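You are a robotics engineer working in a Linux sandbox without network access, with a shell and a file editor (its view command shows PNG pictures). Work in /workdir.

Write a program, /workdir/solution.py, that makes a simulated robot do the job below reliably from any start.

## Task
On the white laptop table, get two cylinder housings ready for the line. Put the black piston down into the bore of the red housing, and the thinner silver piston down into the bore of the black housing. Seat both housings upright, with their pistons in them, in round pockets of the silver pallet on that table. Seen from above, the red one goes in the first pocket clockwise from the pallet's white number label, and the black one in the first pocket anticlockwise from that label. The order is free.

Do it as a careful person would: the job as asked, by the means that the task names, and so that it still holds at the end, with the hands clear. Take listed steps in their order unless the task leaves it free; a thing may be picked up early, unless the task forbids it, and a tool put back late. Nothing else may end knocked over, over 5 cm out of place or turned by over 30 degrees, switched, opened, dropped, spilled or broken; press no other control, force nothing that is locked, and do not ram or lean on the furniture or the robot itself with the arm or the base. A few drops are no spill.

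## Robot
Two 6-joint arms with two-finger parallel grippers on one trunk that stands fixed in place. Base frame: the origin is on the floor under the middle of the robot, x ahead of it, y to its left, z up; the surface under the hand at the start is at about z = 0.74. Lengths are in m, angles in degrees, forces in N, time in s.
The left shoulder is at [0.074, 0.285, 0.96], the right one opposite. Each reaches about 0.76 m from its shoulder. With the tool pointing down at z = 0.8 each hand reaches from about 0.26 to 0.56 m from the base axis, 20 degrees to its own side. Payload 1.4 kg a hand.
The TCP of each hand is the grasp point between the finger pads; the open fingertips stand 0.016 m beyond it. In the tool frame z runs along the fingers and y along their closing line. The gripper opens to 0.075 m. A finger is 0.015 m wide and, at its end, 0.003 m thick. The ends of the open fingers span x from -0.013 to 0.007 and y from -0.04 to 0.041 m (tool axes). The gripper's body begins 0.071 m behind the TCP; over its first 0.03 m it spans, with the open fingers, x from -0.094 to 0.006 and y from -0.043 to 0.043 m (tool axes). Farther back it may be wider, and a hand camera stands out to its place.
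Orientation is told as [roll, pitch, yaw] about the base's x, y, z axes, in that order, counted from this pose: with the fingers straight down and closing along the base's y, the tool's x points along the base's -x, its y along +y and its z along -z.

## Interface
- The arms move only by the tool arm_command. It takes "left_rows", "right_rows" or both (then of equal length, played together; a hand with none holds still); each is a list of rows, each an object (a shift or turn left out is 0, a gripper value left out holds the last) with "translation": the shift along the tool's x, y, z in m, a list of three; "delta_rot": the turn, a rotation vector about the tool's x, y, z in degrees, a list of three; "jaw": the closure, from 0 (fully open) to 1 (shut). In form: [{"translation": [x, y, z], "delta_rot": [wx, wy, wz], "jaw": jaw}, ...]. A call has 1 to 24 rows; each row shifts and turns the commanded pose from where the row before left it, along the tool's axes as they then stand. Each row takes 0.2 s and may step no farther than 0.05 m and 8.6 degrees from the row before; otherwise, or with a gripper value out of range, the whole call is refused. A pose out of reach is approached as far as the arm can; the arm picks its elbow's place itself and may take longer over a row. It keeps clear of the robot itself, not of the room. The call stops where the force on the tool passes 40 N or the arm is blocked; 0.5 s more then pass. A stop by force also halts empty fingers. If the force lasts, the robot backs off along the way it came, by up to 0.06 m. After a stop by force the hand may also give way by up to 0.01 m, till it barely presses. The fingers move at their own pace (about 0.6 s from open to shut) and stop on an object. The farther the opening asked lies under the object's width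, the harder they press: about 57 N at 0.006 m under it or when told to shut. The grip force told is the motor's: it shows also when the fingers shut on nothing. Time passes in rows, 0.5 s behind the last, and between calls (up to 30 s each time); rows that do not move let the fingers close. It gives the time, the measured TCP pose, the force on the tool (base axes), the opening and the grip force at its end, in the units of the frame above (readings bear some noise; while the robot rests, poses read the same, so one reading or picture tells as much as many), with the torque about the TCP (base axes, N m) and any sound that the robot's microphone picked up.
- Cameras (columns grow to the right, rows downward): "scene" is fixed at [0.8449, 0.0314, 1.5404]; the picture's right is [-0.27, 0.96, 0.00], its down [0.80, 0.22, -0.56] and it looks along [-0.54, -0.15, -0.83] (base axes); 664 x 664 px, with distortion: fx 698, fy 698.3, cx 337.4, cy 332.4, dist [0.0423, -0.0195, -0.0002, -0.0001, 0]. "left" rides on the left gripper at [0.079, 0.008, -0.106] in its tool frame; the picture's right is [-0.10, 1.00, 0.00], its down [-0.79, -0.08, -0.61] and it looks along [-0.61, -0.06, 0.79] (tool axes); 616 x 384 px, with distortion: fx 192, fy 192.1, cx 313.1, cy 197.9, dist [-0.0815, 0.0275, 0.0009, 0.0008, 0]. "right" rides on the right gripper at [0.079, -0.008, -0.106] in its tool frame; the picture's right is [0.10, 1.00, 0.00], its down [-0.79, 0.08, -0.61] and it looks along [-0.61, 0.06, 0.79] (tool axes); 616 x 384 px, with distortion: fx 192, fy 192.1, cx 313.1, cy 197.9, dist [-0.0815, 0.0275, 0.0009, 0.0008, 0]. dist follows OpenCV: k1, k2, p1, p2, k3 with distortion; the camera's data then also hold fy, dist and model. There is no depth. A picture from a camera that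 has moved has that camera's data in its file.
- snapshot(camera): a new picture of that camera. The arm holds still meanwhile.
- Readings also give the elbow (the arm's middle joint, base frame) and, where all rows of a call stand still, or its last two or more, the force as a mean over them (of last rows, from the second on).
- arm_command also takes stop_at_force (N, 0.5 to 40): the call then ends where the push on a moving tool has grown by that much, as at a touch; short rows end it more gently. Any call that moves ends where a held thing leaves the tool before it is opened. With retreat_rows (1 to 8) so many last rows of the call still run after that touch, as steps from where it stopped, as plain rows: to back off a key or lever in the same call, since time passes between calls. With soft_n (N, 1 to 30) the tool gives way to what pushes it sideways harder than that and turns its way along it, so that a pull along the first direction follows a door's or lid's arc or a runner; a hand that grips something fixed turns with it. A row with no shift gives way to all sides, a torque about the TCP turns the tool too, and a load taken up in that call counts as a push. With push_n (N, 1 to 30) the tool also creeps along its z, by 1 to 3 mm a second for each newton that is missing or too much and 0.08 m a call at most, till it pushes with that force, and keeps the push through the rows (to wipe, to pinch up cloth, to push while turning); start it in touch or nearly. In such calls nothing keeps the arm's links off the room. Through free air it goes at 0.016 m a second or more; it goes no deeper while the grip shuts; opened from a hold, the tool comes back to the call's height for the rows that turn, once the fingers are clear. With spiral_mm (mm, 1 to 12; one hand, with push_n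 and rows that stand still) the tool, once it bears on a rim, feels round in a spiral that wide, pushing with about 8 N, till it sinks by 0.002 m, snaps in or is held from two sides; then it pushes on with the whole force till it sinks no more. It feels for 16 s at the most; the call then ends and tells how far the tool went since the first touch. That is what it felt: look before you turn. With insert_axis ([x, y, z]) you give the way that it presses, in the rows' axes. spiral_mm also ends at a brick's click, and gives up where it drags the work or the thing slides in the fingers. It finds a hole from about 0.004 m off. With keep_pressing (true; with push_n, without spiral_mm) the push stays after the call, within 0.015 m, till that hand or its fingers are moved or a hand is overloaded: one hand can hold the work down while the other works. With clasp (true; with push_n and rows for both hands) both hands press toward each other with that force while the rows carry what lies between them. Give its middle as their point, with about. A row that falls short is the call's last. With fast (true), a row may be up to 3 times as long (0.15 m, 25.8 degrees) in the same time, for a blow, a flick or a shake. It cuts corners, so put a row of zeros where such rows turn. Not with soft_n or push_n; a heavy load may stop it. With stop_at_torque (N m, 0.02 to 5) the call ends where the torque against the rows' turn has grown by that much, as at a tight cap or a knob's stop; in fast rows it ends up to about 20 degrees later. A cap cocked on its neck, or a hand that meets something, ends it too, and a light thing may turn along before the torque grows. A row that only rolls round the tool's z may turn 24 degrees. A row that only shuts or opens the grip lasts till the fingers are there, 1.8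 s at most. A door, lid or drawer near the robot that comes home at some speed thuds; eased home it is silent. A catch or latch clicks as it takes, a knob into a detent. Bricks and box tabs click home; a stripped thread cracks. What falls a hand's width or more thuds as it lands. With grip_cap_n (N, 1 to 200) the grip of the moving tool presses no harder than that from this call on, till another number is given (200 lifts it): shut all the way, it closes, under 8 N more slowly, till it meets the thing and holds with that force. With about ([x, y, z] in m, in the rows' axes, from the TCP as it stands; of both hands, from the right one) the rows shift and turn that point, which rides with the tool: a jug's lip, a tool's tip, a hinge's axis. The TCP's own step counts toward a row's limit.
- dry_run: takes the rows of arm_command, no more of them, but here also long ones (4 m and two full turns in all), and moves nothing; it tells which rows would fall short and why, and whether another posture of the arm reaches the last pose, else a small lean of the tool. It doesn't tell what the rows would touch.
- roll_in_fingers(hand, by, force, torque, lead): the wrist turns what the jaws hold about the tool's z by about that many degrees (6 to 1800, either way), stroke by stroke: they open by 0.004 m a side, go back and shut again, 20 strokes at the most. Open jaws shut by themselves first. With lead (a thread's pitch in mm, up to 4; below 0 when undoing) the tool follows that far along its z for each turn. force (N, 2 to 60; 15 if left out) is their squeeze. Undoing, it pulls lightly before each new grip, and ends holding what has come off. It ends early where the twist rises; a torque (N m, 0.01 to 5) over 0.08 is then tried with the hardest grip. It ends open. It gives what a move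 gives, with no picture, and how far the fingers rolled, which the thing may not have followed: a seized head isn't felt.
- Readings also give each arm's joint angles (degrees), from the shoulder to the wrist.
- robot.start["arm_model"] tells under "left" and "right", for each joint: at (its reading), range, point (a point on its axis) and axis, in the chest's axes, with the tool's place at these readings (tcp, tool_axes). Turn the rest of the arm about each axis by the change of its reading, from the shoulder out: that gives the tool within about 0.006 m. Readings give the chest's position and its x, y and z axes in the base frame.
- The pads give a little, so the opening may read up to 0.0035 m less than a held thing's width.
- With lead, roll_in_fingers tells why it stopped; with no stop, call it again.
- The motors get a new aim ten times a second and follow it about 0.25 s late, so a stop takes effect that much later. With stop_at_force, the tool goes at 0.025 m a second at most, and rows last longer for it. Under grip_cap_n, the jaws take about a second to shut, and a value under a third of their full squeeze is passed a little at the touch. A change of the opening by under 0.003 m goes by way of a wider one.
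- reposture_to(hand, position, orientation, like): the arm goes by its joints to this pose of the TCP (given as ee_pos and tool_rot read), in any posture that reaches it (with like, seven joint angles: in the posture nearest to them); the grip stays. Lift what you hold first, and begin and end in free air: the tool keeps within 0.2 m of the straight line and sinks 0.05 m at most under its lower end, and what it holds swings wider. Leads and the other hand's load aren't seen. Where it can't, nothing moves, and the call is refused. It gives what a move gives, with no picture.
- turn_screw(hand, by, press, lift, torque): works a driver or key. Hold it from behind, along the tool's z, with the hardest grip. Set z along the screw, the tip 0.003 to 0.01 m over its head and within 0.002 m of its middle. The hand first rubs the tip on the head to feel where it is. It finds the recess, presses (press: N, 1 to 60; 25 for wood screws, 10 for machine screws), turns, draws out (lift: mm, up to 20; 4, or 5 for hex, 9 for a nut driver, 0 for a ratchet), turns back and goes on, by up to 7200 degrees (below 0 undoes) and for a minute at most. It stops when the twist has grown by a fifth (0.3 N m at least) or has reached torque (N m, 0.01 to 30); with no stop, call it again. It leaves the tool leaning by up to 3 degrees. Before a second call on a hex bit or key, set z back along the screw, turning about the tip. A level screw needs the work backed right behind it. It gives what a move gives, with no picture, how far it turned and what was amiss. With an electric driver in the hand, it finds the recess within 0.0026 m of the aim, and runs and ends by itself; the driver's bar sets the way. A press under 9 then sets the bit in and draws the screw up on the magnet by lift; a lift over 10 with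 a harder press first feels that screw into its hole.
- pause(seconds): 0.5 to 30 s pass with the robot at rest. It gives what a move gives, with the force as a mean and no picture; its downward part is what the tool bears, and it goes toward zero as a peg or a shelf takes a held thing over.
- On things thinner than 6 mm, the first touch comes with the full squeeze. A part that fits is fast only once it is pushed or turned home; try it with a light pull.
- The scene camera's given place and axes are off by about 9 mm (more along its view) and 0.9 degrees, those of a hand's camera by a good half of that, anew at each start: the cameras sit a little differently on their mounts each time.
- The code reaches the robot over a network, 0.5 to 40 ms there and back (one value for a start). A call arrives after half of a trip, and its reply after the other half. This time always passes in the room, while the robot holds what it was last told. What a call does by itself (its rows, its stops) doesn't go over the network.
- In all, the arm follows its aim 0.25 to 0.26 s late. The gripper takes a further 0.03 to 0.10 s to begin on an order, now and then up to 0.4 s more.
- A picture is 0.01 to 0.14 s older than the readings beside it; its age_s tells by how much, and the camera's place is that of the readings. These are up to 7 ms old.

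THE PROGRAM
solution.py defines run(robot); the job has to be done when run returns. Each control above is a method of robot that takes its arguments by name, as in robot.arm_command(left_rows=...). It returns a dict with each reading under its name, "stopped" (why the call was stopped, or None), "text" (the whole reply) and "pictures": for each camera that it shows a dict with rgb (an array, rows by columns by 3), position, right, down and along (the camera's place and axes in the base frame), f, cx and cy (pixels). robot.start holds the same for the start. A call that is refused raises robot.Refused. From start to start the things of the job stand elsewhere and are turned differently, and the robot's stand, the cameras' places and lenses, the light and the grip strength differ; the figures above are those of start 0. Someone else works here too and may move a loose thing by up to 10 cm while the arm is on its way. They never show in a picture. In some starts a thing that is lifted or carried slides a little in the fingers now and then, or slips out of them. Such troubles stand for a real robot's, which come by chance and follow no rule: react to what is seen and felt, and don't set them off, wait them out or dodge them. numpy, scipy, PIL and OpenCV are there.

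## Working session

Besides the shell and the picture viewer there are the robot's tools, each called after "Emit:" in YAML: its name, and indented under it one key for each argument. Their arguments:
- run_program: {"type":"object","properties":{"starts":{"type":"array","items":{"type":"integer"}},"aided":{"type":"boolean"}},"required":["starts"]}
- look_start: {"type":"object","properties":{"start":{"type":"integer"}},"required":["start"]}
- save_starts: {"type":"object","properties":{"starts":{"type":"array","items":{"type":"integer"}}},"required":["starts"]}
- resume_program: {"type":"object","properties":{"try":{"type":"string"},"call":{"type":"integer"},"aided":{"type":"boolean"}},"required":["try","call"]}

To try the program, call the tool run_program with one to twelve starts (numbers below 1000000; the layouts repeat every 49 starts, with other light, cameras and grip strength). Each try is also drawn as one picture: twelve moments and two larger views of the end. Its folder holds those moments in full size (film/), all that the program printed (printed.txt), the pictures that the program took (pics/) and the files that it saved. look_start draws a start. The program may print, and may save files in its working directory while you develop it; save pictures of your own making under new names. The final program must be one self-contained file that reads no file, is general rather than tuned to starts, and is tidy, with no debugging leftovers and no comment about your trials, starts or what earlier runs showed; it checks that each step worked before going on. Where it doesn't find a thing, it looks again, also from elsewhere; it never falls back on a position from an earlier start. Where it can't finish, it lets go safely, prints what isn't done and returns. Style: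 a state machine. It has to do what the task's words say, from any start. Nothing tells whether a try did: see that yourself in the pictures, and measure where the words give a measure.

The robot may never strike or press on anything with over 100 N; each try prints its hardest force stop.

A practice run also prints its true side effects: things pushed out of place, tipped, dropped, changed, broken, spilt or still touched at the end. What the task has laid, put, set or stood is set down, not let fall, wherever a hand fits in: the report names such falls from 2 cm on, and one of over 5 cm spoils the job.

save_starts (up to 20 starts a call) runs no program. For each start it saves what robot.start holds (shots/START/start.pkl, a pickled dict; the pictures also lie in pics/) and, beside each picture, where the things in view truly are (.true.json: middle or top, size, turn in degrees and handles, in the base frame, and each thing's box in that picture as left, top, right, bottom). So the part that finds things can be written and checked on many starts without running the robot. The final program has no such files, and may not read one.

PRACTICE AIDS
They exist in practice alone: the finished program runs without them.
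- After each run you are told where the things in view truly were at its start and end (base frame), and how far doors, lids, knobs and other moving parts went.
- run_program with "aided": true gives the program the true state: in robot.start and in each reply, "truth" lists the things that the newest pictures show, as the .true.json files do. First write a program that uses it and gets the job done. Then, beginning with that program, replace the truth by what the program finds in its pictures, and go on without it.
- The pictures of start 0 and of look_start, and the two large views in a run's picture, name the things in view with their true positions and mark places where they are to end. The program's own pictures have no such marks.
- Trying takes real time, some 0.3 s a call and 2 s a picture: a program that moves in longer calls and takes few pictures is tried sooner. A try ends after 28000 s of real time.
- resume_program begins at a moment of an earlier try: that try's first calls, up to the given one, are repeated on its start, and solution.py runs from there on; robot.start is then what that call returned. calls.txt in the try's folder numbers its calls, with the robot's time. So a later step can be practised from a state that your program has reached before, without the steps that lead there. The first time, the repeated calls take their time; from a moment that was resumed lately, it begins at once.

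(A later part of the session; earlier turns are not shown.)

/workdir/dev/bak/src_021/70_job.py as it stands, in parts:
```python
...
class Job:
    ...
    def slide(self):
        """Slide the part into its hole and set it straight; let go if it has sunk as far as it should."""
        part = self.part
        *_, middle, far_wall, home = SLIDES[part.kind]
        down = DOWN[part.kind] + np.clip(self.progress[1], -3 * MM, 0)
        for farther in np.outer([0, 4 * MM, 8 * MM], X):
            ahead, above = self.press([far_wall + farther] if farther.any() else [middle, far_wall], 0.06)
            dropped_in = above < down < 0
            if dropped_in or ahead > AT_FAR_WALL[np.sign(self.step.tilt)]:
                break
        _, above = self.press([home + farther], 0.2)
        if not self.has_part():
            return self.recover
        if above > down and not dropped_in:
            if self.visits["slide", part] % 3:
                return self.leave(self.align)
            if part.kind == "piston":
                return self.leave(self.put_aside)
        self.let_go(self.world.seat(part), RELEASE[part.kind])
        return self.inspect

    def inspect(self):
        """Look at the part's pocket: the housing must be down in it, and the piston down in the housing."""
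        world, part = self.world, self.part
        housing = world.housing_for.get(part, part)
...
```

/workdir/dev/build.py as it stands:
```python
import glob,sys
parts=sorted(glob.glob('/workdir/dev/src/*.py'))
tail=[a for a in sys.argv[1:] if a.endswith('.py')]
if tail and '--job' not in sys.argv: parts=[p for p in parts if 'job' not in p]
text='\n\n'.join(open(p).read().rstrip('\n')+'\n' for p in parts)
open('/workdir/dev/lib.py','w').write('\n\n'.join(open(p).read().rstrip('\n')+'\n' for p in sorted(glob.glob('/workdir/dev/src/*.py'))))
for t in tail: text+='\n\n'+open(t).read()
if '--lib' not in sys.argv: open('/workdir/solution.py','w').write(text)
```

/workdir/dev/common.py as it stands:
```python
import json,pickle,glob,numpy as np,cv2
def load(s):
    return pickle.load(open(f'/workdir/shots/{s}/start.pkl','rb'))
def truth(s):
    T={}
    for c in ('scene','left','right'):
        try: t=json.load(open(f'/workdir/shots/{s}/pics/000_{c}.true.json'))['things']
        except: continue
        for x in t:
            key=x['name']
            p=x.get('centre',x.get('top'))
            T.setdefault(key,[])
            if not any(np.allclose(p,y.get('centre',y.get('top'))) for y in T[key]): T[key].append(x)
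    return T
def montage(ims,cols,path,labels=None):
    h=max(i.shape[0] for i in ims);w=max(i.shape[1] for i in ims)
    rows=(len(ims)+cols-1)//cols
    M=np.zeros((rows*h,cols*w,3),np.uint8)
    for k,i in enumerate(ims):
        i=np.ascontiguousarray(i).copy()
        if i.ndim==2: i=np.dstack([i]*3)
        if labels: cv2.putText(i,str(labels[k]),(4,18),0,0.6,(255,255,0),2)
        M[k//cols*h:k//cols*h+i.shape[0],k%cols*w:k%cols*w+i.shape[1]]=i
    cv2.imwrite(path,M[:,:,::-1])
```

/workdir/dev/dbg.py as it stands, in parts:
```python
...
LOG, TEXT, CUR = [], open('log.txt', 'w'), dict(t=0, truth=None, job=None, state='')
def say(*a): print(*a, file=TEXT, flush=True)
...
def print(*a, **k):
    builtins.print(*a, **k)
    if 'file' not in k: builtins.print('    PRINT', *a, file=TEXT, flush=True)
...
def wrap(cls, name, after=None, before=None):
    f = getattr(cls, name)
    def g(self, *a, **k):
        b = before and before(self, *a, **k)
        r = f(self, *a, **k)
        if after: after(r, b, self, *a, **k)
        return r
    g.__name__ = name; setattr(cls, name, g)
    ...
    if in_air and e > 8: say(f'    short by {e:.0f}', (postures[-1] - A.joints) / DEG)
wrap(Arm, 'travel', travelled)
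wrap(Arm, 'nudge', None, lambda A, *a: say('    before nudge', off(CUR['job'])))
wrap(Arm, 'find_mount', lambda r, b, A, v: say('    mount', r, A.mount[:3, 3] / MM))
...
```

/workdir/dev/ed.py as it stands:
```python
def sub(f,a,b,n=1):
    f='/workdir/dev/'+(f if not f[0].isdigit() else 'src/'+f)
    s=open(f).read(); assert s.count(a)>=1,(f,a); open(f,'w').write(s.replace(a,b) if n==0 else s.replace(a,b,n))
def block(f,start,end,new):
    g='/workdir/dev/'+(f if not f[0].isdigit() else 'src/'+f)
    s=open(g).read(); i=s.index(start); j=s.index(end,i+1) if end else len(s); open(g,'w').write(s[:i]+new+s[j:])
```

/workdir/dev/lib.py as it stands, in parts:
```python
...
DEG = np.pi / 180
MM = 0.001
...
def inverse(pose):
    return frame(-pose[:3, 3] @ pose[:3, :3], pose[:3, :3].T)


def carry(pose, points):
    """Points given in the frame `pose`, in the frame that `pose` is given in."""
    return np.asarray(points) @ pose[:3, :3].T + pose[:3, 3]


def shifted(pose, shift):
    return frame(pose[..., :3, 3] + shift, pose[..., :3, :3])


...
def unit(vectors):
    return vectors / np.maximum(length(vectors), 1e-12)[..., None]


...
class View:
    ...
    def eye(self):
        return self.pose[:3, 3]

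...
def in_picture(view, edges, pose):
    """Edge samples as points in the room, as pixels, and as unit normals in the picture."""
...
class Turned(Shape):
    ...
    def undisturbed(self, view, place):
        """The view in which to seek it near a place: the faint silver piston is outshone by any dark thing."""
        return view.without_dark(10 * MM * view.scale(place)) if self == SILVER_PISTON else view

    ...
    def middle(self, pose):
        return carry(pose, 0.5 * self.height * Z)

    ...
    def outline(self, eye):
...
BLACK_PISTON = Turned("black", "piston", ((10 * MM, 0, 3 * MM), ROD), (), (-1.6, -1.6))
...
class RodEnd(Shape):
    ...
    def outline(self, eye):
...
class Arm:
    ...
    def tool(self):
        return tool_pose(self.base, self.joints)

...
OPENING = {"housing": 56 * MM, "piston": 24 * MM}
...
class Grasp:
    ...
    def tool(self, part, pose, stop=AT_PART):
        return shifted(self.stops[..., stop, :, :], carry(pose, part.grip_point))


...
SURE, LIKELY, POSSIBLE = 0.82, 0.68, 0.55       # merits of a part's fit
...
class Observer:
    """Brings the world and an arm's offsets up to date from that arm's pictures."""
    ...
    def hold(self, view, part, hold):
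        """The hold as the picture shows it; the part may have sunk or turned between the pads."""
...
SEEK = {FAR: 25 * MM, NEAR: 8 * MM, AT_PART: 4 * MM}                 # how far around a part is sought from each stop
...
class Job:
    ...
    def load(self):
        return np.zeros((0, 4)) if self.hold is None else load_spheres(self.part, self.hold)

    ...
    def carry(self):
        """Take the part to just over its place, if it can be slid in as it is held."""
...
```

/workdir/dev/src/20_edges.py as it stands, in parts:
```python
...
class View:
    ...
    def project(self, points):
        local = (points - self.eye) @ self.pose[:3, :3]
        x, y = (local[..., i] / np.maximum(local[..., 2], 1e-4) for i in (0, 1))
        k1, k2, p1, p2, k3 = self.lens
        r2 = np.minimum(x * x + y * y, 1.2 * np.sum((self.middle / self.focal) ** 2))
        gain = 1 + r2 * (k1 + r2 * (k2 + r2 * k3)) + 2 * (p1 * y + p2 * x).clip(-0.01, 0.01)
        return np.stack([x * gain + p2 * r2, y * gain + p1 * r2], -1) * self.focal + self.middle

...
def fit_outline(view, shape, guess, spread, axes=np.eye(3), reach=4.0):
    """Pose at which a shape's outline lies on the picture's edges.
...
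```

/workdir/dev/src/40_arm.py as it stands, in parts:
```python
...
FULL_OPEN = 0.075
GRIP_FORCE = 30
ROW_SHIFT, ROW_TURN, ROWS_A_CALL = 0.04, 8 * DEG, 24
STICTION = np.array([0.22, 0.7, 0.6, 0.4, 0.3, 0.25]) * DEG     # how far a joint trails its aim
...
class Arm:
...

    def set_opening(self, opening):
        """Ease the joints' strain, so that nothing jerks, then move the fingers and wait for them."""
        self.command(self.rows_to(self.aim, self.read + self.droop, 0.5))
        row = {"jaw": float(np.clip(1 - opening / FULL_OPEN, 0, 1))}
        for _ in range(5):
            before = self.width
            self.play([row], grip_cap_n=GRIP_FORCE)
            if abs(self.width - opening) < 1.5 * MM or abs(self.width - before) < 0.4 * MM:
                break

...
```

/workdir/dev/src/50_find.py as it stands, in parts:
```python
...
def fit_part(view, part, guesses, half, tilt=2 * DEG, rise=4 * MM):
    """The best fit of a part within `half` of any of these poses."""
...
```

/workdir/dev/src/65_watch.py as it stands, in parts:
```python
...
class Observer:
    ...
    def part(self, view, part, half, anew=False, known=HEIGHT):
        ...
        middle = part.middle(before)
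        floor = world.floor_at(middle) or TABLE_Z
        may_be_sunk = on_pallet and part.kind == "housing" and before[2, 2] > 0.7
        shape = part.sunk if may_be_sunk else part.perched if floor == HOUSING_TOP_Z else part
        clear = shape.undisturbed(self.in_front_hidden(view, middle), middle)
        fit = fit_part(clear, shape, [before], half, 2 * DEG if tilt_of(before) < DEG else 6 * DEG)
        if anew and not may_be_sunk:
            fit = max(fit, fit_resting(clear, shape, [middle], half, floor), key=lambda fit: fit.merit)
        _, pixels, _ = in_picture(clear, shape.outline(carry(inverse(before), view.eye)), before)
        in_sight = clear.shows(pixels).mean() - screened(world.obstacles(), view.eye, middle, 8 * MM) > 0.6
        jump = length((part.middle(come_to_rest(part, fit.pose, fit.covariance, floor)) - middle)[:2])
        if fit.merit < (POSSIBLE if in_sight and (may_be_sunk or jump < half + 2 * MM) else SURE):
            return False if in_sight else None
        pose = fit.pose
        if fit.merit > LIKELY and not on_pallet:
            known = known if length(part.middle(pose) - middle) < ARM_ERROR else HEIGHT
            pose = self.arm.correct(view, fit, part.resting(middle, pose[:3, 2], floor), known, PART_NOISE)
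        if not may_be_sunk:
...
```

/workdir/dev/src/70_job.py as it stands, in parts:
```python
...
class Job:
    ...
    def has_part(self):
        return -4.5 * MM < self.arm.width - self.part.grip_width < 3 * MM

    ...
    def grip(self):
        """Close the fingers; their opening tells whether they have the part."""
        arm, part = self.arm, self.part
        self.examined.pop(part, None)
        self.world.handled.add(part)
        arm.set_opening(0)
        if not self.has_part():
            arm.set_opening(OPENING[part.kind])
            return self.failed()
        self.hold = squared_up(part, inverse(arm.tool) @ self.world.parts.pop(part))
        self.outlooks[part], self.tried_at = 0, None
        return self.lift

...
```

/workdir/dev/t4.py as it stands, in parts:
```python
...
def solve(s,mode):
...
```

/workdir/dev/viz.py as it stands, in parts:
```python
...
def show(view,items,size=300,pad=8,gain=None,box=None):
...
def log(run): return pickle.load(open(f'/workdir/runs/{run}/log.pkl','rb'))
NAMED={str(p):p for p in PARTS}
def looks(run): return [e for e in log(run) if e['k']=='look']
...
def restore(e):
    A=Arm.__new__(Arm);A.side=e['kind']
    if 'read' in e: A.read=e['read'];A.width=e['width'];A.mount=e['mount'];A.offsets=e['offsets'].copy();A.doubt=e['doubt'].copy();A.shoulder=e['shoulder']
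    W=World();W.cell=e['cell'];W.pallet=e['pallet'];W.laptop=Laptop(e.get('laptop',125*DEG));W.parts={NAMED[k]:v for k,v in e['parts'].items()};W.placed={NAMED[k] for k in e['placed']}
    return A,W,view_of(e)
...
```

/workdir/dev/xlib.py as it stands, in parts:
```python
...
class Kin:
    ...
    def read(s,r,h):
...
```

View /tmp/a.png

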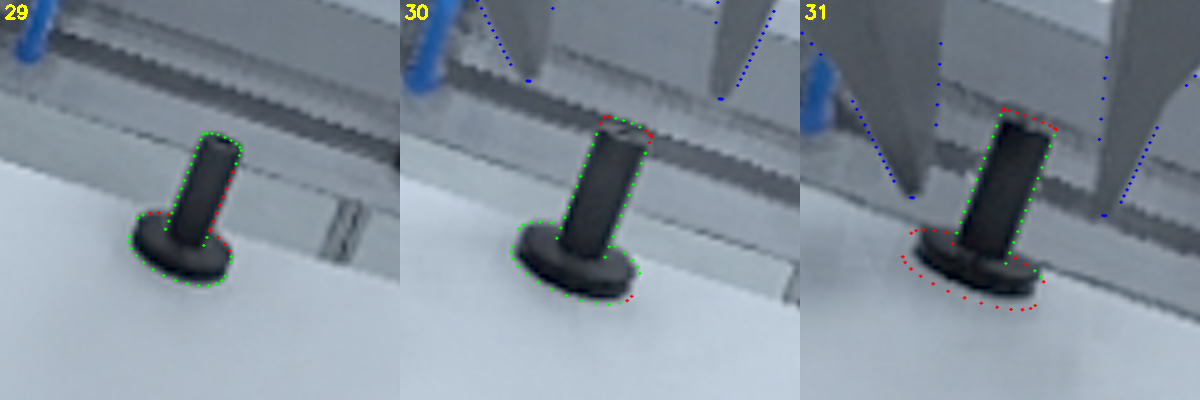

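```bash
cd /workdir/dev; cat src/50_find.py | sed -n 1,110p; sed -n '/^class Fit/,$p' src/20_edges.py; cat > /tmp/t.py <<'E'
from viz import *
L=looks('050_start514')
ims=[];lab=[]
part=BLACK_PISTON
for n in (29,30,31):
    e=L[n];A,W,v=restore(e)
    before=W.parts[part]
    fit=fit_part(v,part,[before],SEEK[n-29],2*DEG)
    sight=unit(part.middle(before)-v.eye)
    print(n,'eye',v.eye/MM,'before',before[:3,3]/MM,'fit',fit.pose[:3,3]/MM,fit.support,fit.evidence,'sd along',np.sqrt(sight@fit.covariance[:3,:3]@sight)/MM)
    for d in (-10,-5,0,5,10,15,20):
        f=fit_outline(v,part,shifted(fit.pose,d*MM*sight),[1*MM]*3+[2*DEG]*3)
        print('    ',d,(f.pose[:3,3]-fit.pose[:3,3])@sight/MM,round(f.support,2),round(f.evidence,1))
    ims.append(show(v,[(part,fit.pose)],size=400,box=[*v.project(part.middle(before)),30])[::-1,::-1].copy());lab.append(str(n))
montage(ims,3,'/tmp/a.png',lab)
E
PYTHONPATH=.:$PYTHONPATH python /tmp/t.py
```

```text
# ---------------------------------------------------------------- finding things

def level_picture(view, image, centre, half, step, z):
    """The picture as it would look from straight above for things at height z, and what of it shows."""
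    offsets = span(half, step)
    places = np.stack(np.broadcast_arrays(centre[0] + offsets, centre[1] + offsets[:, None], z), -1)
    pixels = view.project(places)
    return sample(image, pixels), view.shows(pixels, 1), places


def match_pattern(level, places, pattern, yaw_step):
    """The level pose at which a square pattern, turned about its middle, best matches a level picture."""
    middle, matches = len(pattern) // 2, []
    for yaw in np.arange(0, 360, yaw_step):
        turning = cv2.getRotationMatrix2D((middle, middle), -float(yaw), 1)
        scores = cv2.matchTemplate(level, cv2.warpAffine(pattern, turning, pattern.shape[:2]), cv2.TM_CCORR)
        _, score, _, (column, row) = cv2.minMaxLoc(scores)
        matches.append((score, yaw, row + middle, column + middle))
    _, yaw, row, column = max(matches)
    return frame(places[row, column], turn(yaw * DEG * Z))


def fine_detail(image):
    return np.clip(image - cv2.medianBlur(cv2.medianBlur(image, 5), 5), -0.12, 0.12)


def pallet_pattern(step):
    x, y = np.meshgrid(*[span(0.09, step / 3)] * 2)
    pocket = np.hypot(np.abs(x) - Pallet.pocket[0], np.abs(y) - Pallet.pocket[1]) - 21 * MM
    shade = -0.35 * np.exp(np.minimum(pocket, 0) / (3 * MM)) * (pocket < 0)
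    shade -= 0.4 * (np.hypot(np.abs(x) - 11 * MM, np.abs(y) - 72.5 * MM) < 4 * MM) + 0.8 * (np.hypot(x, y) < 3 * MM)
    across, along = np.abs(x - 48.7 * MM), np.abs(y - 2 * MM)
    shade += 0.35 * ((across < 7.7 * MM) & (along < 25 * MM)) - 0.8 * ((across < 3 * MM) & (along < 21 * MM))
    shade = cv2.blur(shade.astype(np.float32), (3, 3))[::3, ::3]
    return cv2.GaussianBlur(fine_detail(np.ascontiguousarray(shade)), (0, 0), 0.7)


def search_pallet(view, centre, half, z=Pallet.top_z):
    """Fit of the pallet's pockets, screws and label where they match best within `half` of a place."""
    step = 2 * MM
    grey = cv2.GaussianBlur(view.rgb @ GREY, (0, 0), 0.6)
    level, shown, places = level_picture(view, grey, centre, half + 0.09, step, z)
    guess = match_pattern(fine_detail(np.log(level + 15)) * shown, places, pallet_pattern(step), 4)
    pose = fit_outline(view, Pallet, guess, [0.02] * 3 + [0.1] * 3, reach=6).pose
    pose = max((pose, pose @ frame(rotation=turn(np.pi * Z))), key=lambda pose: lettering(view, pose))
    return fit_outline(view, Pallet, pose, [0.01] * 3 + [0.05] * 3, reach=2.5)


def lettering(view, pose):
    """How much the brightness changes along the line on which this pose of the pallet has its label."""
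    pixels = view.project(carry(pose, grid(48.7 * MM + span(2 * MM, MM), 2 * MM + span(20 * MM, MM), [0])))
    grey = sample(view.rgb @ GREY, pixels)[view.shows(pixels)]
    return np.std(np.log(grey + 15)) if len(grey) > 20 else 0.1


def search_cell(view):
    """Fit of the laptop, the paper and the table's edges, starting from the green lead and the dark laptop."""
    step, half = 5 * MM, 0.4
    level, shown, places = level_picture(view, np.log(view.rgb + 10), 0.35 * X, 0.45 + half, step, TABLE_Z + 8 * MM)
    green = cv2.GaussianBlur((level @ np.float32([-0.5, 1, -0.5]) - 0.15).clip(0, 0.3), (0, 0), 1)
    detail = np.tanh(3 * (level @ GREY - cv2.GaussianBlur(level @ GREY, (0, 0), 4)))
    middle = int(round(half / step))
    lead, laptop = np.zeros((2, 2 * middle + 1, 2 * middle + 1), np.float32)
    drawn = [np.int32(np.round((points - Cell.work_middle[:2]) / step + middle)) for points in (Cell.lead, Cell.laptop)]
    cv2.polylines(lead, drawn[:1], False, 30.0, 2)
    cv2.fillConvexPoly(laptop, drawn[1], -1.0)
    pattern = np.dstack([lead, laptop - cv2.GaussianBlur(laptop, (0, 0), 4)])
    guess = match_pattern(np.dstack([green, detail]) * shown[..., None], places, pattern, 2)
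    guesses = [levelled(guess @ frame(rotation=turn(yaw * Z)) @ frame(-Cell.work_middle), TABLE_Z)
               for yaw in span(3 * DEG, DEG)]
    shifts = grid(span(0.024, 2 * MM), span(0.024, 2 * MM), span(0.012, 0.012))
    starts = [best_shift(view, Cell, guess, shifts)[0] for guess in guesses]
    spread = [0.008] * 3 + [0.7 * DEG] * 3
    fits = [fit_outline(view, Cell, start, spread, reach=reach) for start in starts for reach in (3, 7)]
    return max(fits, key=lambda fit: fit.support)


def striking_places(view, part, centre, half, floor):
    """Places where something of the part's colour and size stands out from its surroundings, best first."""
    step, around = 2 * MM, part.radius + 16 * MM
    image = cv2.GaussianBlur(view.rgb, (0, 0), 0.6)
    level, shown, places = level_picture(view, image, centre, half + around, step, floor + 10 * MM)
    background = cv2.medianBlur(level.astype(np.uint8), 2 * int(around / step) + 5)
    change = np.log((level + 15) / (background + np.float32(15))) * shown[..., None]
    red, green, dark = change[..., 0] - change[..., 1], change[..., 1] - change[..., 2], -change.max(-1)
    if part.shiny:
        other = np.uint8((red > 0.2) | (green > 0.15) | (dark > 1.0) | ~shown)
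        other = cv2.morphologyEx(other, cv2.MORPH_OPEN, np.ones((2, 2), np.uint8))
        other = cv2.dilate(other, np.ones((5, 5), np.uint8))
        signal = 5 * np.abs(change @ GREY).clip(0, 0.2) * (1 - other)
    else:
        signal = (red if part.colour == "red" else dark).clip(0, 1)
    score = cv2.GaussianBlur(signal, (0, 0), 0.5 * part.radius / step)
    peaks = (score == cv2.dilate(score, np.ones((9, 9), np.uint8))) & (score > 0.1) & shown
    return places[peaks][np.argsort(-score[peaks])]


def painted(view, part, pose):
    """The pixels in and around a part's outline, and the shade that the part would give each."""
    faces = [(shade, view.project(carry(pose, corners)).clip(-20, view.size + 20))
             for shade, corners in part.faces(carry(inverse(pose), view.eye))]
    corners, margin = np.vstack([corners for _, corners in faces]), np.clip(3 * MM * view.scale(pose[:3, 3]), 2.5, 12)
    low = np.floor(corners.min(0) - margin - 1)
    columns, rows = np.ceil(corners.max(0) + margin + 1 - low).astype(int).tolist()
    canvas = np.zeros((4 * rows, 4 * columns, 2), np.float32)
    for shade, corners in faces:
        cv2.fillConvexPoly(canvas, cv2.convexHull(np.int32(4 * (corners - low) + 2)), (shade, 1))
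    canvas = cv2.resize(canvas, (columns, rows), interpolation=cv2.INTER_AREA)
    shades, covered = cv2.split(cv2.GaussianBlur(canvas, (0, 0), 0.7))
    pixels = low + np.dstack(np.meshgrid(np.arange(columns), np.arange(rows)))
class Fit:
    pose: np.ndarray
    covariance: np.ndarray      # of a twist of the pose
    support: float              # share of the visible samples that lie on an edge
    seen: float                 # share of the samples that are visible
    evidence: float             # samples on an edge, beyond what chance would give
    merit: float = 0.0          # of a part's fit: about 1 where the part shows as clearly as it usually does


def fit_outline(view, shape, guess, spread, axes=np.eye(3), reach=4.0):
    """Pose at which a shape's outline lies on the picture's edges.

    `spread` says how far the pose may be from the guess, along and about `axes`.
    """
    light = view.light @ shape.channel
    basis = block_diag(axes, axes, 1)
    prior = basis @ np.diag(np.r_[spread, BLEED_SPREAD] ** -2.0) @ basis.T
    pose = guess
    for reach in (reach, reach, 0.5 * reach + 0.75, 1.5, 1.5, 1.5):
        edges = shape.outline(carry(inverse(pose), view.eye))
        points, pixels, normals = in_picture(view, edges, pose)
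        offsets, steps = nearest_steps(light, pixels, normals, edges[:, 9], reach)
        visible = view.shows(pixels)
        trust = visible * steps ** 2 / (steps ** 2 + shape.faint ** 2)
        moves = np.array([axis + 0 * points for axis in (X, Y, Z)]
                         + [np.cross(axis, points - pose[:3, 3]) for axis in (X, Y, Z)])
        slopes = np.c_[np.sum((view.project(points + 1e-5 * moves) - pixels) * normals, -1).T / 1e-5, np.sign(steps)]
        change, pull = np.zeros(7), prior @ np.r_[twist_between(pose, guess), shape.bleed]
        for tolerance in np.array([1, 0.5, 0.25, 0.25, 0.25]) * reach:
            weights = trust / (1 + ((offsets - slopes @ change) / tolerance) ** 2)
            information = slopes.T @ (slopes * weights[:, None]) / 0.5 ** 2 + prior
            change = np.linalg.solve(information, slopes.T @ (weights * offsets) / 0.5 ** 2 + pull)
        pose = twisted(pose, change[:6])
    found, count = weights.sum(), visible.sum()
    return Fit(pose, np.linalg.inv(information)[:6, :6], found / max(count, 1), visible.mean(), found - CHANCE * count)


def shift_scores(view, shape, guess, shifts):
    """For each shift of a guess, how many edges its outline meets."""
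    image = view.smoothed(tuple(shape.channel))
    edges = shape.outline(carry(inverse(guess), view.eye))
    points, _, normals = in_picture(view, edges, guess)
    pixels = view.project(points + shifts[:, None])
    steps = sample(image, pixels + normals) - sample(image, pixels - normals)
    steps = np.where(edges[:, 9] == 0, 0.5 * np.abs(steps), steps * edges[:, 9])
    return np.sum((np.tanh(steps / (3 * shape.faint)) - CHANCE) * view.shows(pixels), 1)


def best_shift(view, shape, guess, shifts):
    """The guess moved by the best of the shifts, and its score."""
    scores = shift_scores(view, shape, guess, shifts)
    return shifted(guess, shifts[scores.argmax()]), scores.max()
29 eye [ 607.83 -196.05  824.49] before [ 754.5  -101.18  740.  ] fit [ 760.09 -100.6   738.76] 0.7287178787098305 30.665636965170165 sd along 2.043213646156607
     -10 -9.111488974259919 0.53 19.2
     -5 -4.311492776683339 0.65 26.2
     0 0.04324909502328235 0.73 30.8
     5 4.406656119696037 0.74 31.5
     10 9.08565554730058 0.7 29.3
     15 13.986938287661348 0.66 26.4
     20 19.17969762899488 0.56 21.1
30 eye [ 637.73 -191.22  798.55] before [ 760.48 -100.67  740.  ] fit [ 753.24 -104.53  743.27] 0.6467130292391681 25.462642666632583 sd along 1.3914941014115771
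     -10 -8.757897816774934 0.49 16.7
     -5 -3.987540823176385 0.59 22.3
     0 -0.20127245281883574 0.65 25.7
     5 4.064945331038808 0.62 23.7
     10 9.681226293562586 0.65 25.4
     15 14.76956747767836 0.6 22.9
     20 19.20373656740576 0.63 24.4
31 eye [ 645.72 -191.46  776.28] before [ 752.   -104.88  740.  ] fit [ 750.39 -108.18  741.09] 0.6359562067992991 25.721416201158643 sd along 1.2052858778228261
     -10 -8.448287936751061 0.46 15.1
     -5 -3.6879168513383656 0.59 22.8
     0 -0.1653305456506607 0.64 25.7
     5 3.8792363821824574 0.56 21.0
     10 10.587358272199634 0.57 21.8
     15 14.779815784425814 0.68 28.2
     20 18.609091549278833 0.69 28.7
```

View /tmp/a.png

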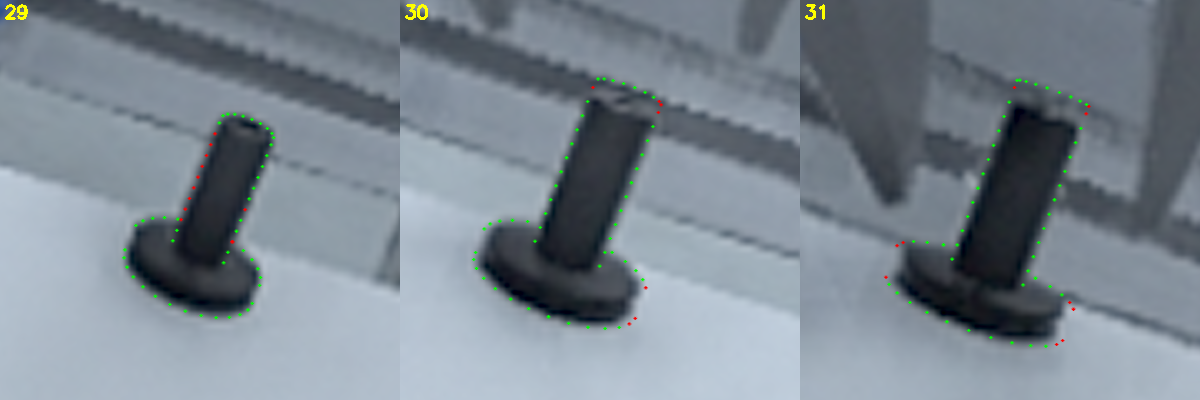

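```bash
cd /workdir/dev; sed -n 110,173p src/50_find.py; cat > ap1.py <<'E'
# dataset of approach triples
from viz import *
import glob,sys
out=[]
for f in sorted(glob.glob('../runs/*/log.pkl')):
    run=f.split('/')[2]
    if int(run[:3])<32 or int(run[:3]) in (42,43,49): continue
    L=looks(run)
    for i in range(len(L)-3):
        T=L[i:i+3]
        if all(e['state']=='approach' and e['part']==T[0]['part'] for e in T) and L[i+3]['state']!='approach' or (run=='050_start514' and i==29):
            if 'piston' in T[0]['part']: out.append((run,i,T[0]['part'],L[i+3]['state']))
pickle.dump(out,open('/tmp/triples.pkl','wb'));print(len(out))
rows=[]
last=None
for run,i,name,nxt in out:
    if run!=last: L=looks(run);last=run
    part=NAMED[name];r=[]
    for k in (1,2):
        A,W,v=restore(L[i+k]);b=W.parts[part];s=unit(part.middle(b)-v.eye)
        ok=Observer(A,W).part(v,part,SEEK[k])
        r+=[np.degrees(np.arcsin(-s[2])),(W.parts[part]-b)[:3,3]@unit(s*[1,1,0])/MM]
    rows.append((run,i,name,nxt,*r))
for name in ('black piston','silver piston'):
  for lo,hi in((0,14),(14,20),(20,28),(28,40),(40,90)):
    R=np.array([r[4:] for r in rows if r[2]==name and lo<=r[6]<hi])
    if len(R): print(name,lo,hi,len(R),R.mean(0),R.std(0))
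for r in rows:
    if abs(r[5])>4.5 or abs(r[7])>4.5 or r[3]!='lift': print(*r[:4],np.round(r[4:],1))
E
time python ap1.py
```

```text
    pixels = low + np.dstack(np.meshgrid(np.arange(columns), np.arange(rows)))
    used = (cv2.distanceTransform(np.uint8(covered < 0.5), cv2.DIST_L2, 3) <= margin) & view.shows(pixels, 1)
    return pixels[used], shades[used]


def likeness(view, part, pose):
    """How well the picture's brightness and redness agree with those of the part at this pose, up to 1."""
    pixels, shades = painted(view, part, pose)
    if len(pixels) < 20:
        return 0.0
    seen = np.log(sample(view.rgb, pixels) + 10) @ np.c_[GREY, X - Y]
    expected = np.outer(shades, (1, -1.1) if part.colour == "red" else (1, 0))
    trend = np.c_[np.ones(len(pixels)), (pixels - pixels.mean(0)) * part.shiny]
    seen, expected = (values - trend @ np.linalg.lstsq(trend, values, rcond=None)[0] for values in (seen, expected))
    return 2 * np.sum(seen * expected) / max(np.sum(seen ** 2 + expected ** 2), 1e-9)


def fit_part(view, part, guesses, half, tilt=2 * DEG, rise=4 * MM):
    """The best fit of a part within `half` of any of these poses."""
    starts = []
    for guess in guesses:
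        steps = span(half, max(half / 16, 1 / view.scale(guess[:3, 3])))
        starts.append(best_shift(view, part, guess, grid(steps, steps, [0])))
    by_edges = [pose for pose, _ in sorted(starts, key=lambda start: -start[1])]
    by_shades = sorted(by_edges[6:], key=lambda pose: -likeness(view, part, pose))
    spread = [5 * MM, 5 * MM, rise, tilt, tilt, tilt]
    fits = [fit_outline(view, part, pose, spread, reach=2.5) for pose in by_edges[:6] + by_shades[:3]]
    for fit in fits:
        fit.merit = min(1, fit.seen / 0.6) * (likeness(view, part, fit.pose) + fit.support) / part.clarity
    return max(fits, key=lambda fit: fit.merit)


def fit_resting(view, part, places, half, floor):
    """The part near any of these places: upright, unless it fits clearly better lying or leaning."""
    axes = part.resting_axes()
    upright = fit_part(view, part, [part.resting(place, axes[0], floor) for place in places], half)
    places = [part.middle(upright.pose), *places[:3]]
    poses = [part.resting(place, axis, floor) for place in places for axis in axes[1:]]
    other = fit_part(view, part, poses, min(half, 12 * MM), 8 * DEG)
    other.merit -= 0.06 if part.colour in ("red", "black") else 0.15
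    return max(upright, other, key=lambda fit: fit.merit)


def end_for_end(part, pose):
    return pose @ frame(part.height * Z, turn(np.pi * X))


def right_way_up(view, part, pose):
    """A housing's pose or the same turned end for end, as the end that shows tells; None if neither end shows."""
    facing, averted = sorted((pose, end_for_end(part, pose)),
                             key=lambda end: angle_between(end[:3, 2], view.eye - part.middle(end)))
    face = np.vstack([ring(size * MM, part.height, 2 * size, 0)[:, :3] for size in range(2, 17, 2)])
    pixels = view.project(carry(facing, face))
    slant = angle_between(facing[:3, 2], view.eye - carry(facing, part.height * Z))
    if view.shows(pixels).mean() < 0.7 or slant > 68 * DEG:
        return None
    relief = np.std(np.log(sample(view.smoothed(tuple(part.channel)), pixels)[view.shows(pixels)] + 10))
    return facing if relief > 0.13 else averted


def search_part(view, part, centre, half, floor, possible):
    """The best fit of a part on a floor within `half` of a place, among places that `possible` allows, or None."""
    places = list(itertools.islice(filter(possible, striking_places(view, part, centre, half, floor)), 40))
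    return fit_resting(part.undisturbed(view, centre), part, places, 16 * MM, floor) if places else None
293
black piston 0 14 75 [18.13  0.73  9.74  0.84] [4.22 2.31 2.88 2.24]
black piston 14 20 37 [27.08  1.   17.56  0.67] [1.6  0.71 1.62 0.85]
black piston 20 28 32 [31.87  0.93 23.72  0.44] [4.27 1.06 1.8  0.48]
black piston 28 40 5 [39.15  1.45 31.25  0.56] [1.92 0.6  2.24 0.52]
silver piston 0 14 18 [19.88  0.26 10.41 -0.41] [2.3  1.3  1.8  2.49]
silver piston 14 20 18 [26.54  0.8  17.41 -0.6 ] [1.89 1.02 1.61 1.73]
silver piston 20 28 84 [32.54  1.5  23.69 -0.3 ] [1.79 1.3  1.84 1.16]
silver piston 28 40 21 [41.09  1.64 32.74  0.35] [3.59 1.27 3.41 0.94]
silver piston 40 90 3 [45.68 -0.39 49.23  0.13] [2.01 1.11 9.7  0.74]
032_start173 25 silver piston lift [36.7  5.  28.   1. ]
035_start172 26 black piston examine [22.9  0.5 12.7  0. ]
035_start202 18 silver piston lift [28.1  5.9 20.4 -2.9]
035_start204 20 silver piston lift [25.  -0.5 19.2 -5.9]
037_start226 29 black piston examine [22.5  2.  13.   1.1]
037_start226 33 black piston lift [20.   1.3 12.2  5.1]
037_start227 38 black piston examine [10.6  4.9  4.2  0. ]
038_start238 21 black piston examine [12.6  0.7  4.5  0. ]
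038_start238 25 black piston examine [10.8  3.7  5.3  0. ]
038_start238 41 silver piston examine [19.6  1.   9.2  0. ]
038_start238 45 silver piston examine [19.6 -0.1  9.1  0. ]
038_start238 49 silver piston lift [19.4  0.5  8.3 -7.4]
041_start253 31 black piston lift [16.9 -6.8 10.  11.2]
044_start256 18 black piston lift [13.   5.5  6.4  1.9]
045_start269 25 black piston examine [14.8  1.6  9.1  0. ]
046_start287 31 silver piston lift [17.4 -0.6  7.6 -5.3]
046_start287 39 black piston examine [10.5  5.8  2.4  0. ]
046_start287 43 black piston examine [10.2  5.5  2.   0. ]
046_start289 47 silver piston examine [39.8  3.3 29.5  0.6]
046_start289 52 silver piston search [49.3  2.6 36.3 -0.8]
046_start289 56 silver piston examine [44.3 -0.7 44.5 -0.2]
046_start289 61 silver piston inspect [44.2 -1.6 62.8 -0.6]
050_start491 18 black piston examine [25.7  1.8 17.3  0.9]
050_start495 30 black piston lift [24.  -0.1 13.   5. ]
050_start498 18 silver piston examine [30.3 -2.  24.5  0. ]
050_start514 29 black piston approach [17.  -9.3 10.  -3.7]
050_start514 30 black piston search [10.  -3.7 24.4  0. ]
050_start521 28 black piston lift [12.7  4.9  7.4  1.2]
real	0m21.940s
user	0m17.381s
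sys	0m2.209s
```

```bash
cd /workdir/dev; sed -n 1,54p src/30_shapes.py | grep -n "faint\|clarity\|bleed" ; cat > ap2.py <<'E'
from viz import *
import lib,sys
out=pickle.load(open('/tmp/triples.pkl','rb'))
data=[];last=None
for run,i,name,nxt in out:
    if run!=last: L=looks(run);last=run
    e=L[i+2];A,W,v=restore(e);part=NAMED[name]
    el=np.degrees(np.arcsin(-unit(part.middle(W.parts[part])-v.eye)[2]))
    if el<16 and (run,i)!=('050_start514',30): data.append((run,i,name,nxt,el,L[i:i+3],L[i+3]['state']=='lift' and L[i+3]))
pickle.dump(data,open('/tmp/graze.pkl','wb'));print(len(data))
E
python ap2.py; cat > ap3.py <<'E'
from viz import *
import lib,sys
data=pickle.load(open('/tmp/graze.pkl','rb'))
plain=lib.fit_part
def multi(ds):
    def f(view,part,guesses,*a,**k):
        if len(guesses)==1:
            s=unit(guesses[0][:3,3]-view.eye)
            guesses=[shifted(guesses[0],d*MM*s) for d in ds]
        return plain(view,part,guesses,*a,**k)
    return f
res={}
for label,fn in (('plain',plain),('multi',multi((0,-8,8))),('multi5',multi((0,-6,6,-12,12)))):
    lib.fit_part=fn;rows=[]
    for run,i,name,nxt,el,T,_ in data:
        part=NAMED[name];r=[];pose=None
        for k in (1,2):
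            A,W,v=restore(T[k])
            if pose is not None: W.parts[part]=pose
            b=W.parts[part];s=unit(part.middle(b)-v.eye)
            ok=Observer(A,W).part(v,part,SEEK[k]);pose=W.parts[part]
            r+=[(pose-b)[:3,3]@unit(s*[1,1,0])/MM if ok else np.nan]
        rows.append(r)
    res[label]=R=np.array(rows)
    for name in ('black piston','silver piston'):
        m=np.array([d[2]==name for d in data]);print(label,name,np.nanmean(R[m],0),np.nanstd(R[m],0),np.nanstd(R[m].sum(1)),np.isnan(R[m]).sum(0))
for j,d in enumerate(data):
    if any(np.nanmax(np.abs(R[j]))>4.5 or np.isnan(R[j]).any() for R in res.values()): print(d[:4],round(d[4]),*[R[j].round(1) for R in res.values()])
E
time python ap3.py
```

```text
6:    faint = 6.0                 # a step in brightness that is only half believed
7:    bleed = 0.0                 # pixels by which they seem to lie toward their bright side
33:    def faint(self):
37:    def clarity(self):
42:    def bleed(self):
104
plain black piston [0.73 0.88] [2.22 2.35] 2.8709622415184803 [0 7]
plain silver piston [ 0.27 -0.67] [1.32 2.61] 3.1777892720402483 [1 5]
multi black piston [1.92 0.78] [2.67 2.99] 2.414136233065877 [0 7]
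multi silver piston [ 0.2  -0.52] [1.9  2.73] 3.2445684686634393 [1 4]
multi5 black piston [2.46 0.49] [2.98 3.64] 2.9224801433980483 [0 7]
multi5 silver piston [-0.   -0.08] [1.96 2.9 ] 3.2500145039252684 [1 5]
('032_start177', 19, 'silver piston', 'lift') 9 [0.9 4. ] [-0.2  5.6] [-0.1  5.4]
('033_start191', 27, 'silver piston', 'lift') 10 [ 2. nan] [3.1 nan] [3.7 nan]
('034_start199', 24, 'black piston', 'lift') 9 [2.5 1.4] [ 6.5 -1.6] [ 8.  -3.1]
('035_start172', 26, 'black piston', 'examine') 13 [0.5 nan] [1.4 nan] [1.8 nan]
('035_start172', 30, 'black piston', 'lift') 9 [ 2.7 -5.6] [  7.6 -10.2] [ 10.  -12.3]
('036_start207', 18, 'black piston', 'lift') 8 [0.8 3. ] [3.9 0.7] [ 5.4 -0.4]
('037_start220', 25, 'black piston', 'lift') 5 [ 1.1 -3.7] [ 3.3 -5.2] [ 4.1 -5.6]
('037_start226', 33, 'black piston', 'lift') 12 [1.3 4.3] [1.9 4.9] [2.4 5.1]
('037_start227', 38, 'black piston', 'examine') 4 [4.9 nan] [6.4 nan] [ 7. nan]
('038_start238', 21, 'black piston', 'examine') 4 [0.7 nan] [2.8 nan] [ 4. nan]
('038_start238', 25, 'black piston', 'examine') 5 [3.7 nan] [5.9 nan] [6.5 nan]
('038_start238', 41, 'silver piston', 'examine') 9 [ 1. nan] [1.6 nan] [1.3 nan]
('038_start238', 45, 'silver piston', 'examine') 9 [-0.1  nan] [-0.6 -5.1] [-0.9 -6. ]
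('038_start238', 49, 'silver piston', 'lift') 8 [ 0.5 -7.4] [-0.1 -5.9] [-0.  -6.7]
('041_start253', 20, 'silver piston', 'lift') 9 [nan nan] [nan nan] [nan nan]
('041_start253', 31, 'black piston', 'lift') 10 [-6.8 11.2] [-6.8 11.6] [-7.6 13.3]
('044_start256', 18, 'black piston', 'lift') 6 [5.5 1.9] [8.3 0.2] [ 9.9 -0.4]
('045_start268', 29, 'black piston', 'lift') 10 [2.4 0.5] [ 4.7 -1.2] [ 5.4 -1.6]
('045_start269', 25, 'black piston', 'examine') 9 [1.6 nan] [ 3. nan] [3.6 nan]
('045_start270', 25, 'black piston', 'lift') 13 [1.3 3.9] [2. 4.] [1.8 4.7]
('045_start275', 27, 'black piston', 'lift') 5 [ 3.5 -2.7] [ 5.6 -4.2] [ 7.  -5.4]
('046_start287', 31, 'silver piston', 'lift') 8 [-0.6 -5.3] [-0.6 -5.3] [0.3 nan]
('046_start287', 39, 'black piston', 'examine') 2 [5.8 nan] [7.4 nan] [8.3 nan]
('046_start287', 43, 'black piston', 'examine') 2 [5.5 nan] [8.4 nan] [9.4 nan]
('046_start287', 47, 'black piston', 'lift') 7 [-2.8  4.2] [-2.8  5.4] [-2.8  6.1]
('050_start495', 30, 'black piston', 'lift') 13 [-0.1  5. ] [0.6 5.7] [  1.1 -12.9]
('050_start498', 32, 'black piston', 'lift') 11 [2.4 1.2] [3.9 0.5] [4.5 0.1]
('050_start505', 33, 'silver piston', 'lift') 13 [ 1. nan] [2.3 nan] [ 2. nan]
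('050_start514', 29, 'black piston', 'approach') 10 [-9.3 -3.7] [-9.3 11. ] [-9.5 11.8]
('050_start521', 28, 'black piston', 'lift') 7 [ 4.9 -3.3] [ 6.9 -4.6] [ 7.8 -5.1]/workdir/dev/ap3.py:28: RuntimeWarning: All-NaN slice encountered
  if any(np.nanmax(np.abs(R[j]))>4.5 or np.isnan(R[j]).any() for R in res.values()): print(d[:4],round(d[4]),*[R[j].round(1) for R in res.values()])

real	0m25.219s
user	0m24.800s
sys	0m0.515s
```

```bash
cd /workdir/dev; cat > ap4.py <<'E'
from viz import *
import lib,sys
data=pickle.load(open('/tmp/graze.pkl','rb'))
rows=[]
for run,i,name,nxt,el,T,lift in data:
    part=NAMED[name];rays=[];P=[];ok=True
    off=T[2]['offsets']
    for k in (0,1,2):
        A,W,v=restore(T[k]);b=W.parts[part] if k else T[1]['parts'][name]
        if k==0: A.offsets=T[1]['offsets'];v.pose=A.tool@A.mount
        f=fit_part(part.undisturbed(v,b[:3,3]),part,[b],SEEK[max(k,1)])
        ok&=f.merit>POSSIBLE
        seen=inverse(v.pose)@f.pose;A.offsets=off;cam=A.tool@A.mount;p=carry(cam@seen,2*MM*Z)
        rays.append((cam[:3,3],unit(p-cam[:3,3])));P.append(p)
    if not ok: continue
    h=unit(rays[2][1]*[1,1,0]);ref=np.median(np.array(P)@h)
    M=sum(np.eye(3)-np.outer(d,d) for o,d in rays);r=sum((np.eye(3)-np.outer(d,d))@o for o,d in rays)
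    tri=np.linalg.solve(M,r)
    held=np.nan
    if lift:
        A,W,v=restore(lift);H=Observer(A,W).hold(v,part,lift['hold']);held=((A.tool@H)[:3,3]-(A.tool@lift['hold'])[:3,3])@h/MM
    rows.append([*(np.array(P)@h-ref)/MM,(tri@h-ref)/MM,held])
    if np.abs(rows[-1][:4]).max()>5.5: print(run,i,name,nxt,round(el),np.round(rows[-1],1),lift and lift['width'])
R=np.array(rows);print(np.nanmean(R,0),np.nanstd(R,0))
E
time python ap4.py
```

```text
033_start188 20 black piston lift 10 [-0.9  0.   1.6 -9.8  0.3] 0.0069
034_start195 30 black piston lift 10 [  1.8   0.   -0.7 -16.5   0.1] 0.007
034_start199 24 black piston lift 9 [-1.6  0.   1.6 -5.7 -0.1] 0.0072
035_start172 30 black piston lift 9 [  0.    1.8  -1.5 -10.7   0.3] 0.0075
036_start211 33 black piston lift 6 [ 2.1  0.  -1.  -6.7  0.2] 0.0074
037_start220 25 black piston lift 5 [ 0.   1.5 -1.5 -6.  -5. ] 0.0072
037_start226 33 black piston lift 12 [-0.9  0.   5.2 -6.6  0.1] 0.0074
038_start237 22 black piston lift 10 [ -1.7   0.    0.6 -10.1   0.1] 0.0073
038_start238 29 black piston lift 8 [ 2.7  0.  -0.1 -8.8 -2.4] 0.0073
038_start238 41 silver piston examine 9 [ 0.1  0.  -8.4 -2.3  nan] False
038_start238 45 silver piston examine 9 [  0.3   0.  -11.3  -2.5   nan] False
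038_start238 49 silver piston lift 8 [ 0.2  0.  -7.8 -2.1  0.2] 0.0072
041_start241 27 black piston lift 9 [ 0.  -1.7  0.2 -6.7  0. ] 0.0071
041_start244 29 black piston lift 8 [ 0.7  0.  -0.7 -8.  -5. ] 0.0069
041_start253 31 black piston lift 10 [ 0.  -8.8  1.7 -3.4  0.4] 0.0076
044_start264 25 black piston lift 7 [ 0.5  0.  -0.8 -6.4  0.5] 0.0071
045_start268 29 black piston lift 10 [-0.1  0.   0.9 -9.9  0.1] 0.0073
045_start275 27 black piston lift 5 [ 0.   0.8 -1.5 -7.8  0. ] 0.0073
046_start286 18 black piston lift 11 [ 0.  -0.3  2.1 -7.4  3. ] 0.0071
046_start287 31 silver piston lift 8 [ 1.1  0.  -5.7  0.7  0.5] 0.0071
047_start297 26 black piston lift 10 [ 0.  -0.8  0.6 -6.5 -0.1] 0.0072
050_start498 32 black piston lift 11 [ 0.  -0.2  1.  -5.9 -0.2] 0.0076
050_start514 29 black piston approach 10 [ 8.9  0.  -3.2  3.2  nan] False
050_start521 28 black piston lift 7 [ -7.7   0.    1.  -11.8  -0.2] 0.007
[ 0.17 -0.24  0.21 -3.17  0.01] [1.5  1.07 2.4  3.21 0.96]
real	0m9.356s
user	0m8.915s
sys	0m0.632s
```

```bash
cd /workdir/dev
cat > /tmp/e.py <<'E'
from ed import *
sub('40_arm.py','GRIP_FORCE = 30\n','TOUCH_FORCE, GRIP_FORCE = 5, 30\n')
sub('40_arm.py','def set_opening(self, opening):','def set_opening(self, opening, force=GRIP_FORCE):')
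sub('40_arm.py','grip_cap_n=GRIP_FORCE','grip_cap_n=force')
sub('65_watch.py','''        _, pixels, _ = in_picture(clear, shape.outline(carry(inverse(before), view.eye)), before)
''','''        sight = unit(part.middle(fit.pose) - view.eye)
        nearer = (middle - part.middle(fit.pose)) @ sight
        if not anew and sight[2] > -0.4 and nearer > 4 * MM:
            fit.pose = shifted(fit.pose, nearer * sight)        # seen from low down, edges behind it add to its size
        _, pixels, _ = in_picture(clear, shape.outline(carry(inverse(before), view.eye)), before)
''')
sub('70_job.py','''        """Close the fingers; their opening tells whether they have the part."""''','''        """Close the fingers, on a piston gently at first; their opening tells whether they have the part."""''')
sub('70_job.py','''        arm.set_opening(0)
        if not self.has_part():
            arm.set_opening(OPENING[part.kind])
''','''        if part.kind == "piston":
            arm.set_opening(0, TOUCH_FORCE)
        by_its_edge = arm.width < part.grip_width - 1.8 * MM        # squeezed so, it would shoot out
        if not by_its_edge:
            arm.set_opening(0)
        if by_its_edge or not self.has_part():
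            arm.set_opening(OPENING[part.kind])
''')
E
PYTHONPATH=.:$PYTHONPATH python /tmp/e.py
grep -q "'set_opening'" dbg.py || python - <<'E'
s=open('dbg.py').read()
s=s.replace("wrap(Arm, 'travel', travelled)","wrap(Arm, 'travel', travelled)\nwrap(Arm, 'set_opening', lambda r, b, A, o, *a: o == 0 and say(f\"    shut {a} w {A.width/MM:.1f} F {CUR['reply'][A.side + '_grip_force']} dt {CUR['t'] - b:.1f}\"), lambda *a: CUR['t'])")
open('dbg.py','w').write(s)
E
python build.py dbg.py --job; python lint.py
```

```text
undefined set()
unused ['__str__']
attrs {'Refused', 'lstsq', 'uniform', 'inv', 'reduce', 'solve', 'argmax', 'T', 'default_rng', 'issuperset', 'flat', 'intersection', 'discard', '__name__', 'reshape', 'as_rotvec', 'argmin', 'add', 'reposture_to', 'sort', 'tolist', 'normal', 'append', 'svd', 'arm_command', 'mean', 'min', 'as_euler', 'sum', 'any', 'snapshot', 'max', 'as_matrix', 'choice', 'items', 'astype', 'clip', 'get', 'pop', 'swapaxes', 'norm', 'suppress', 'ravel'}
lines 2464 long 0
```

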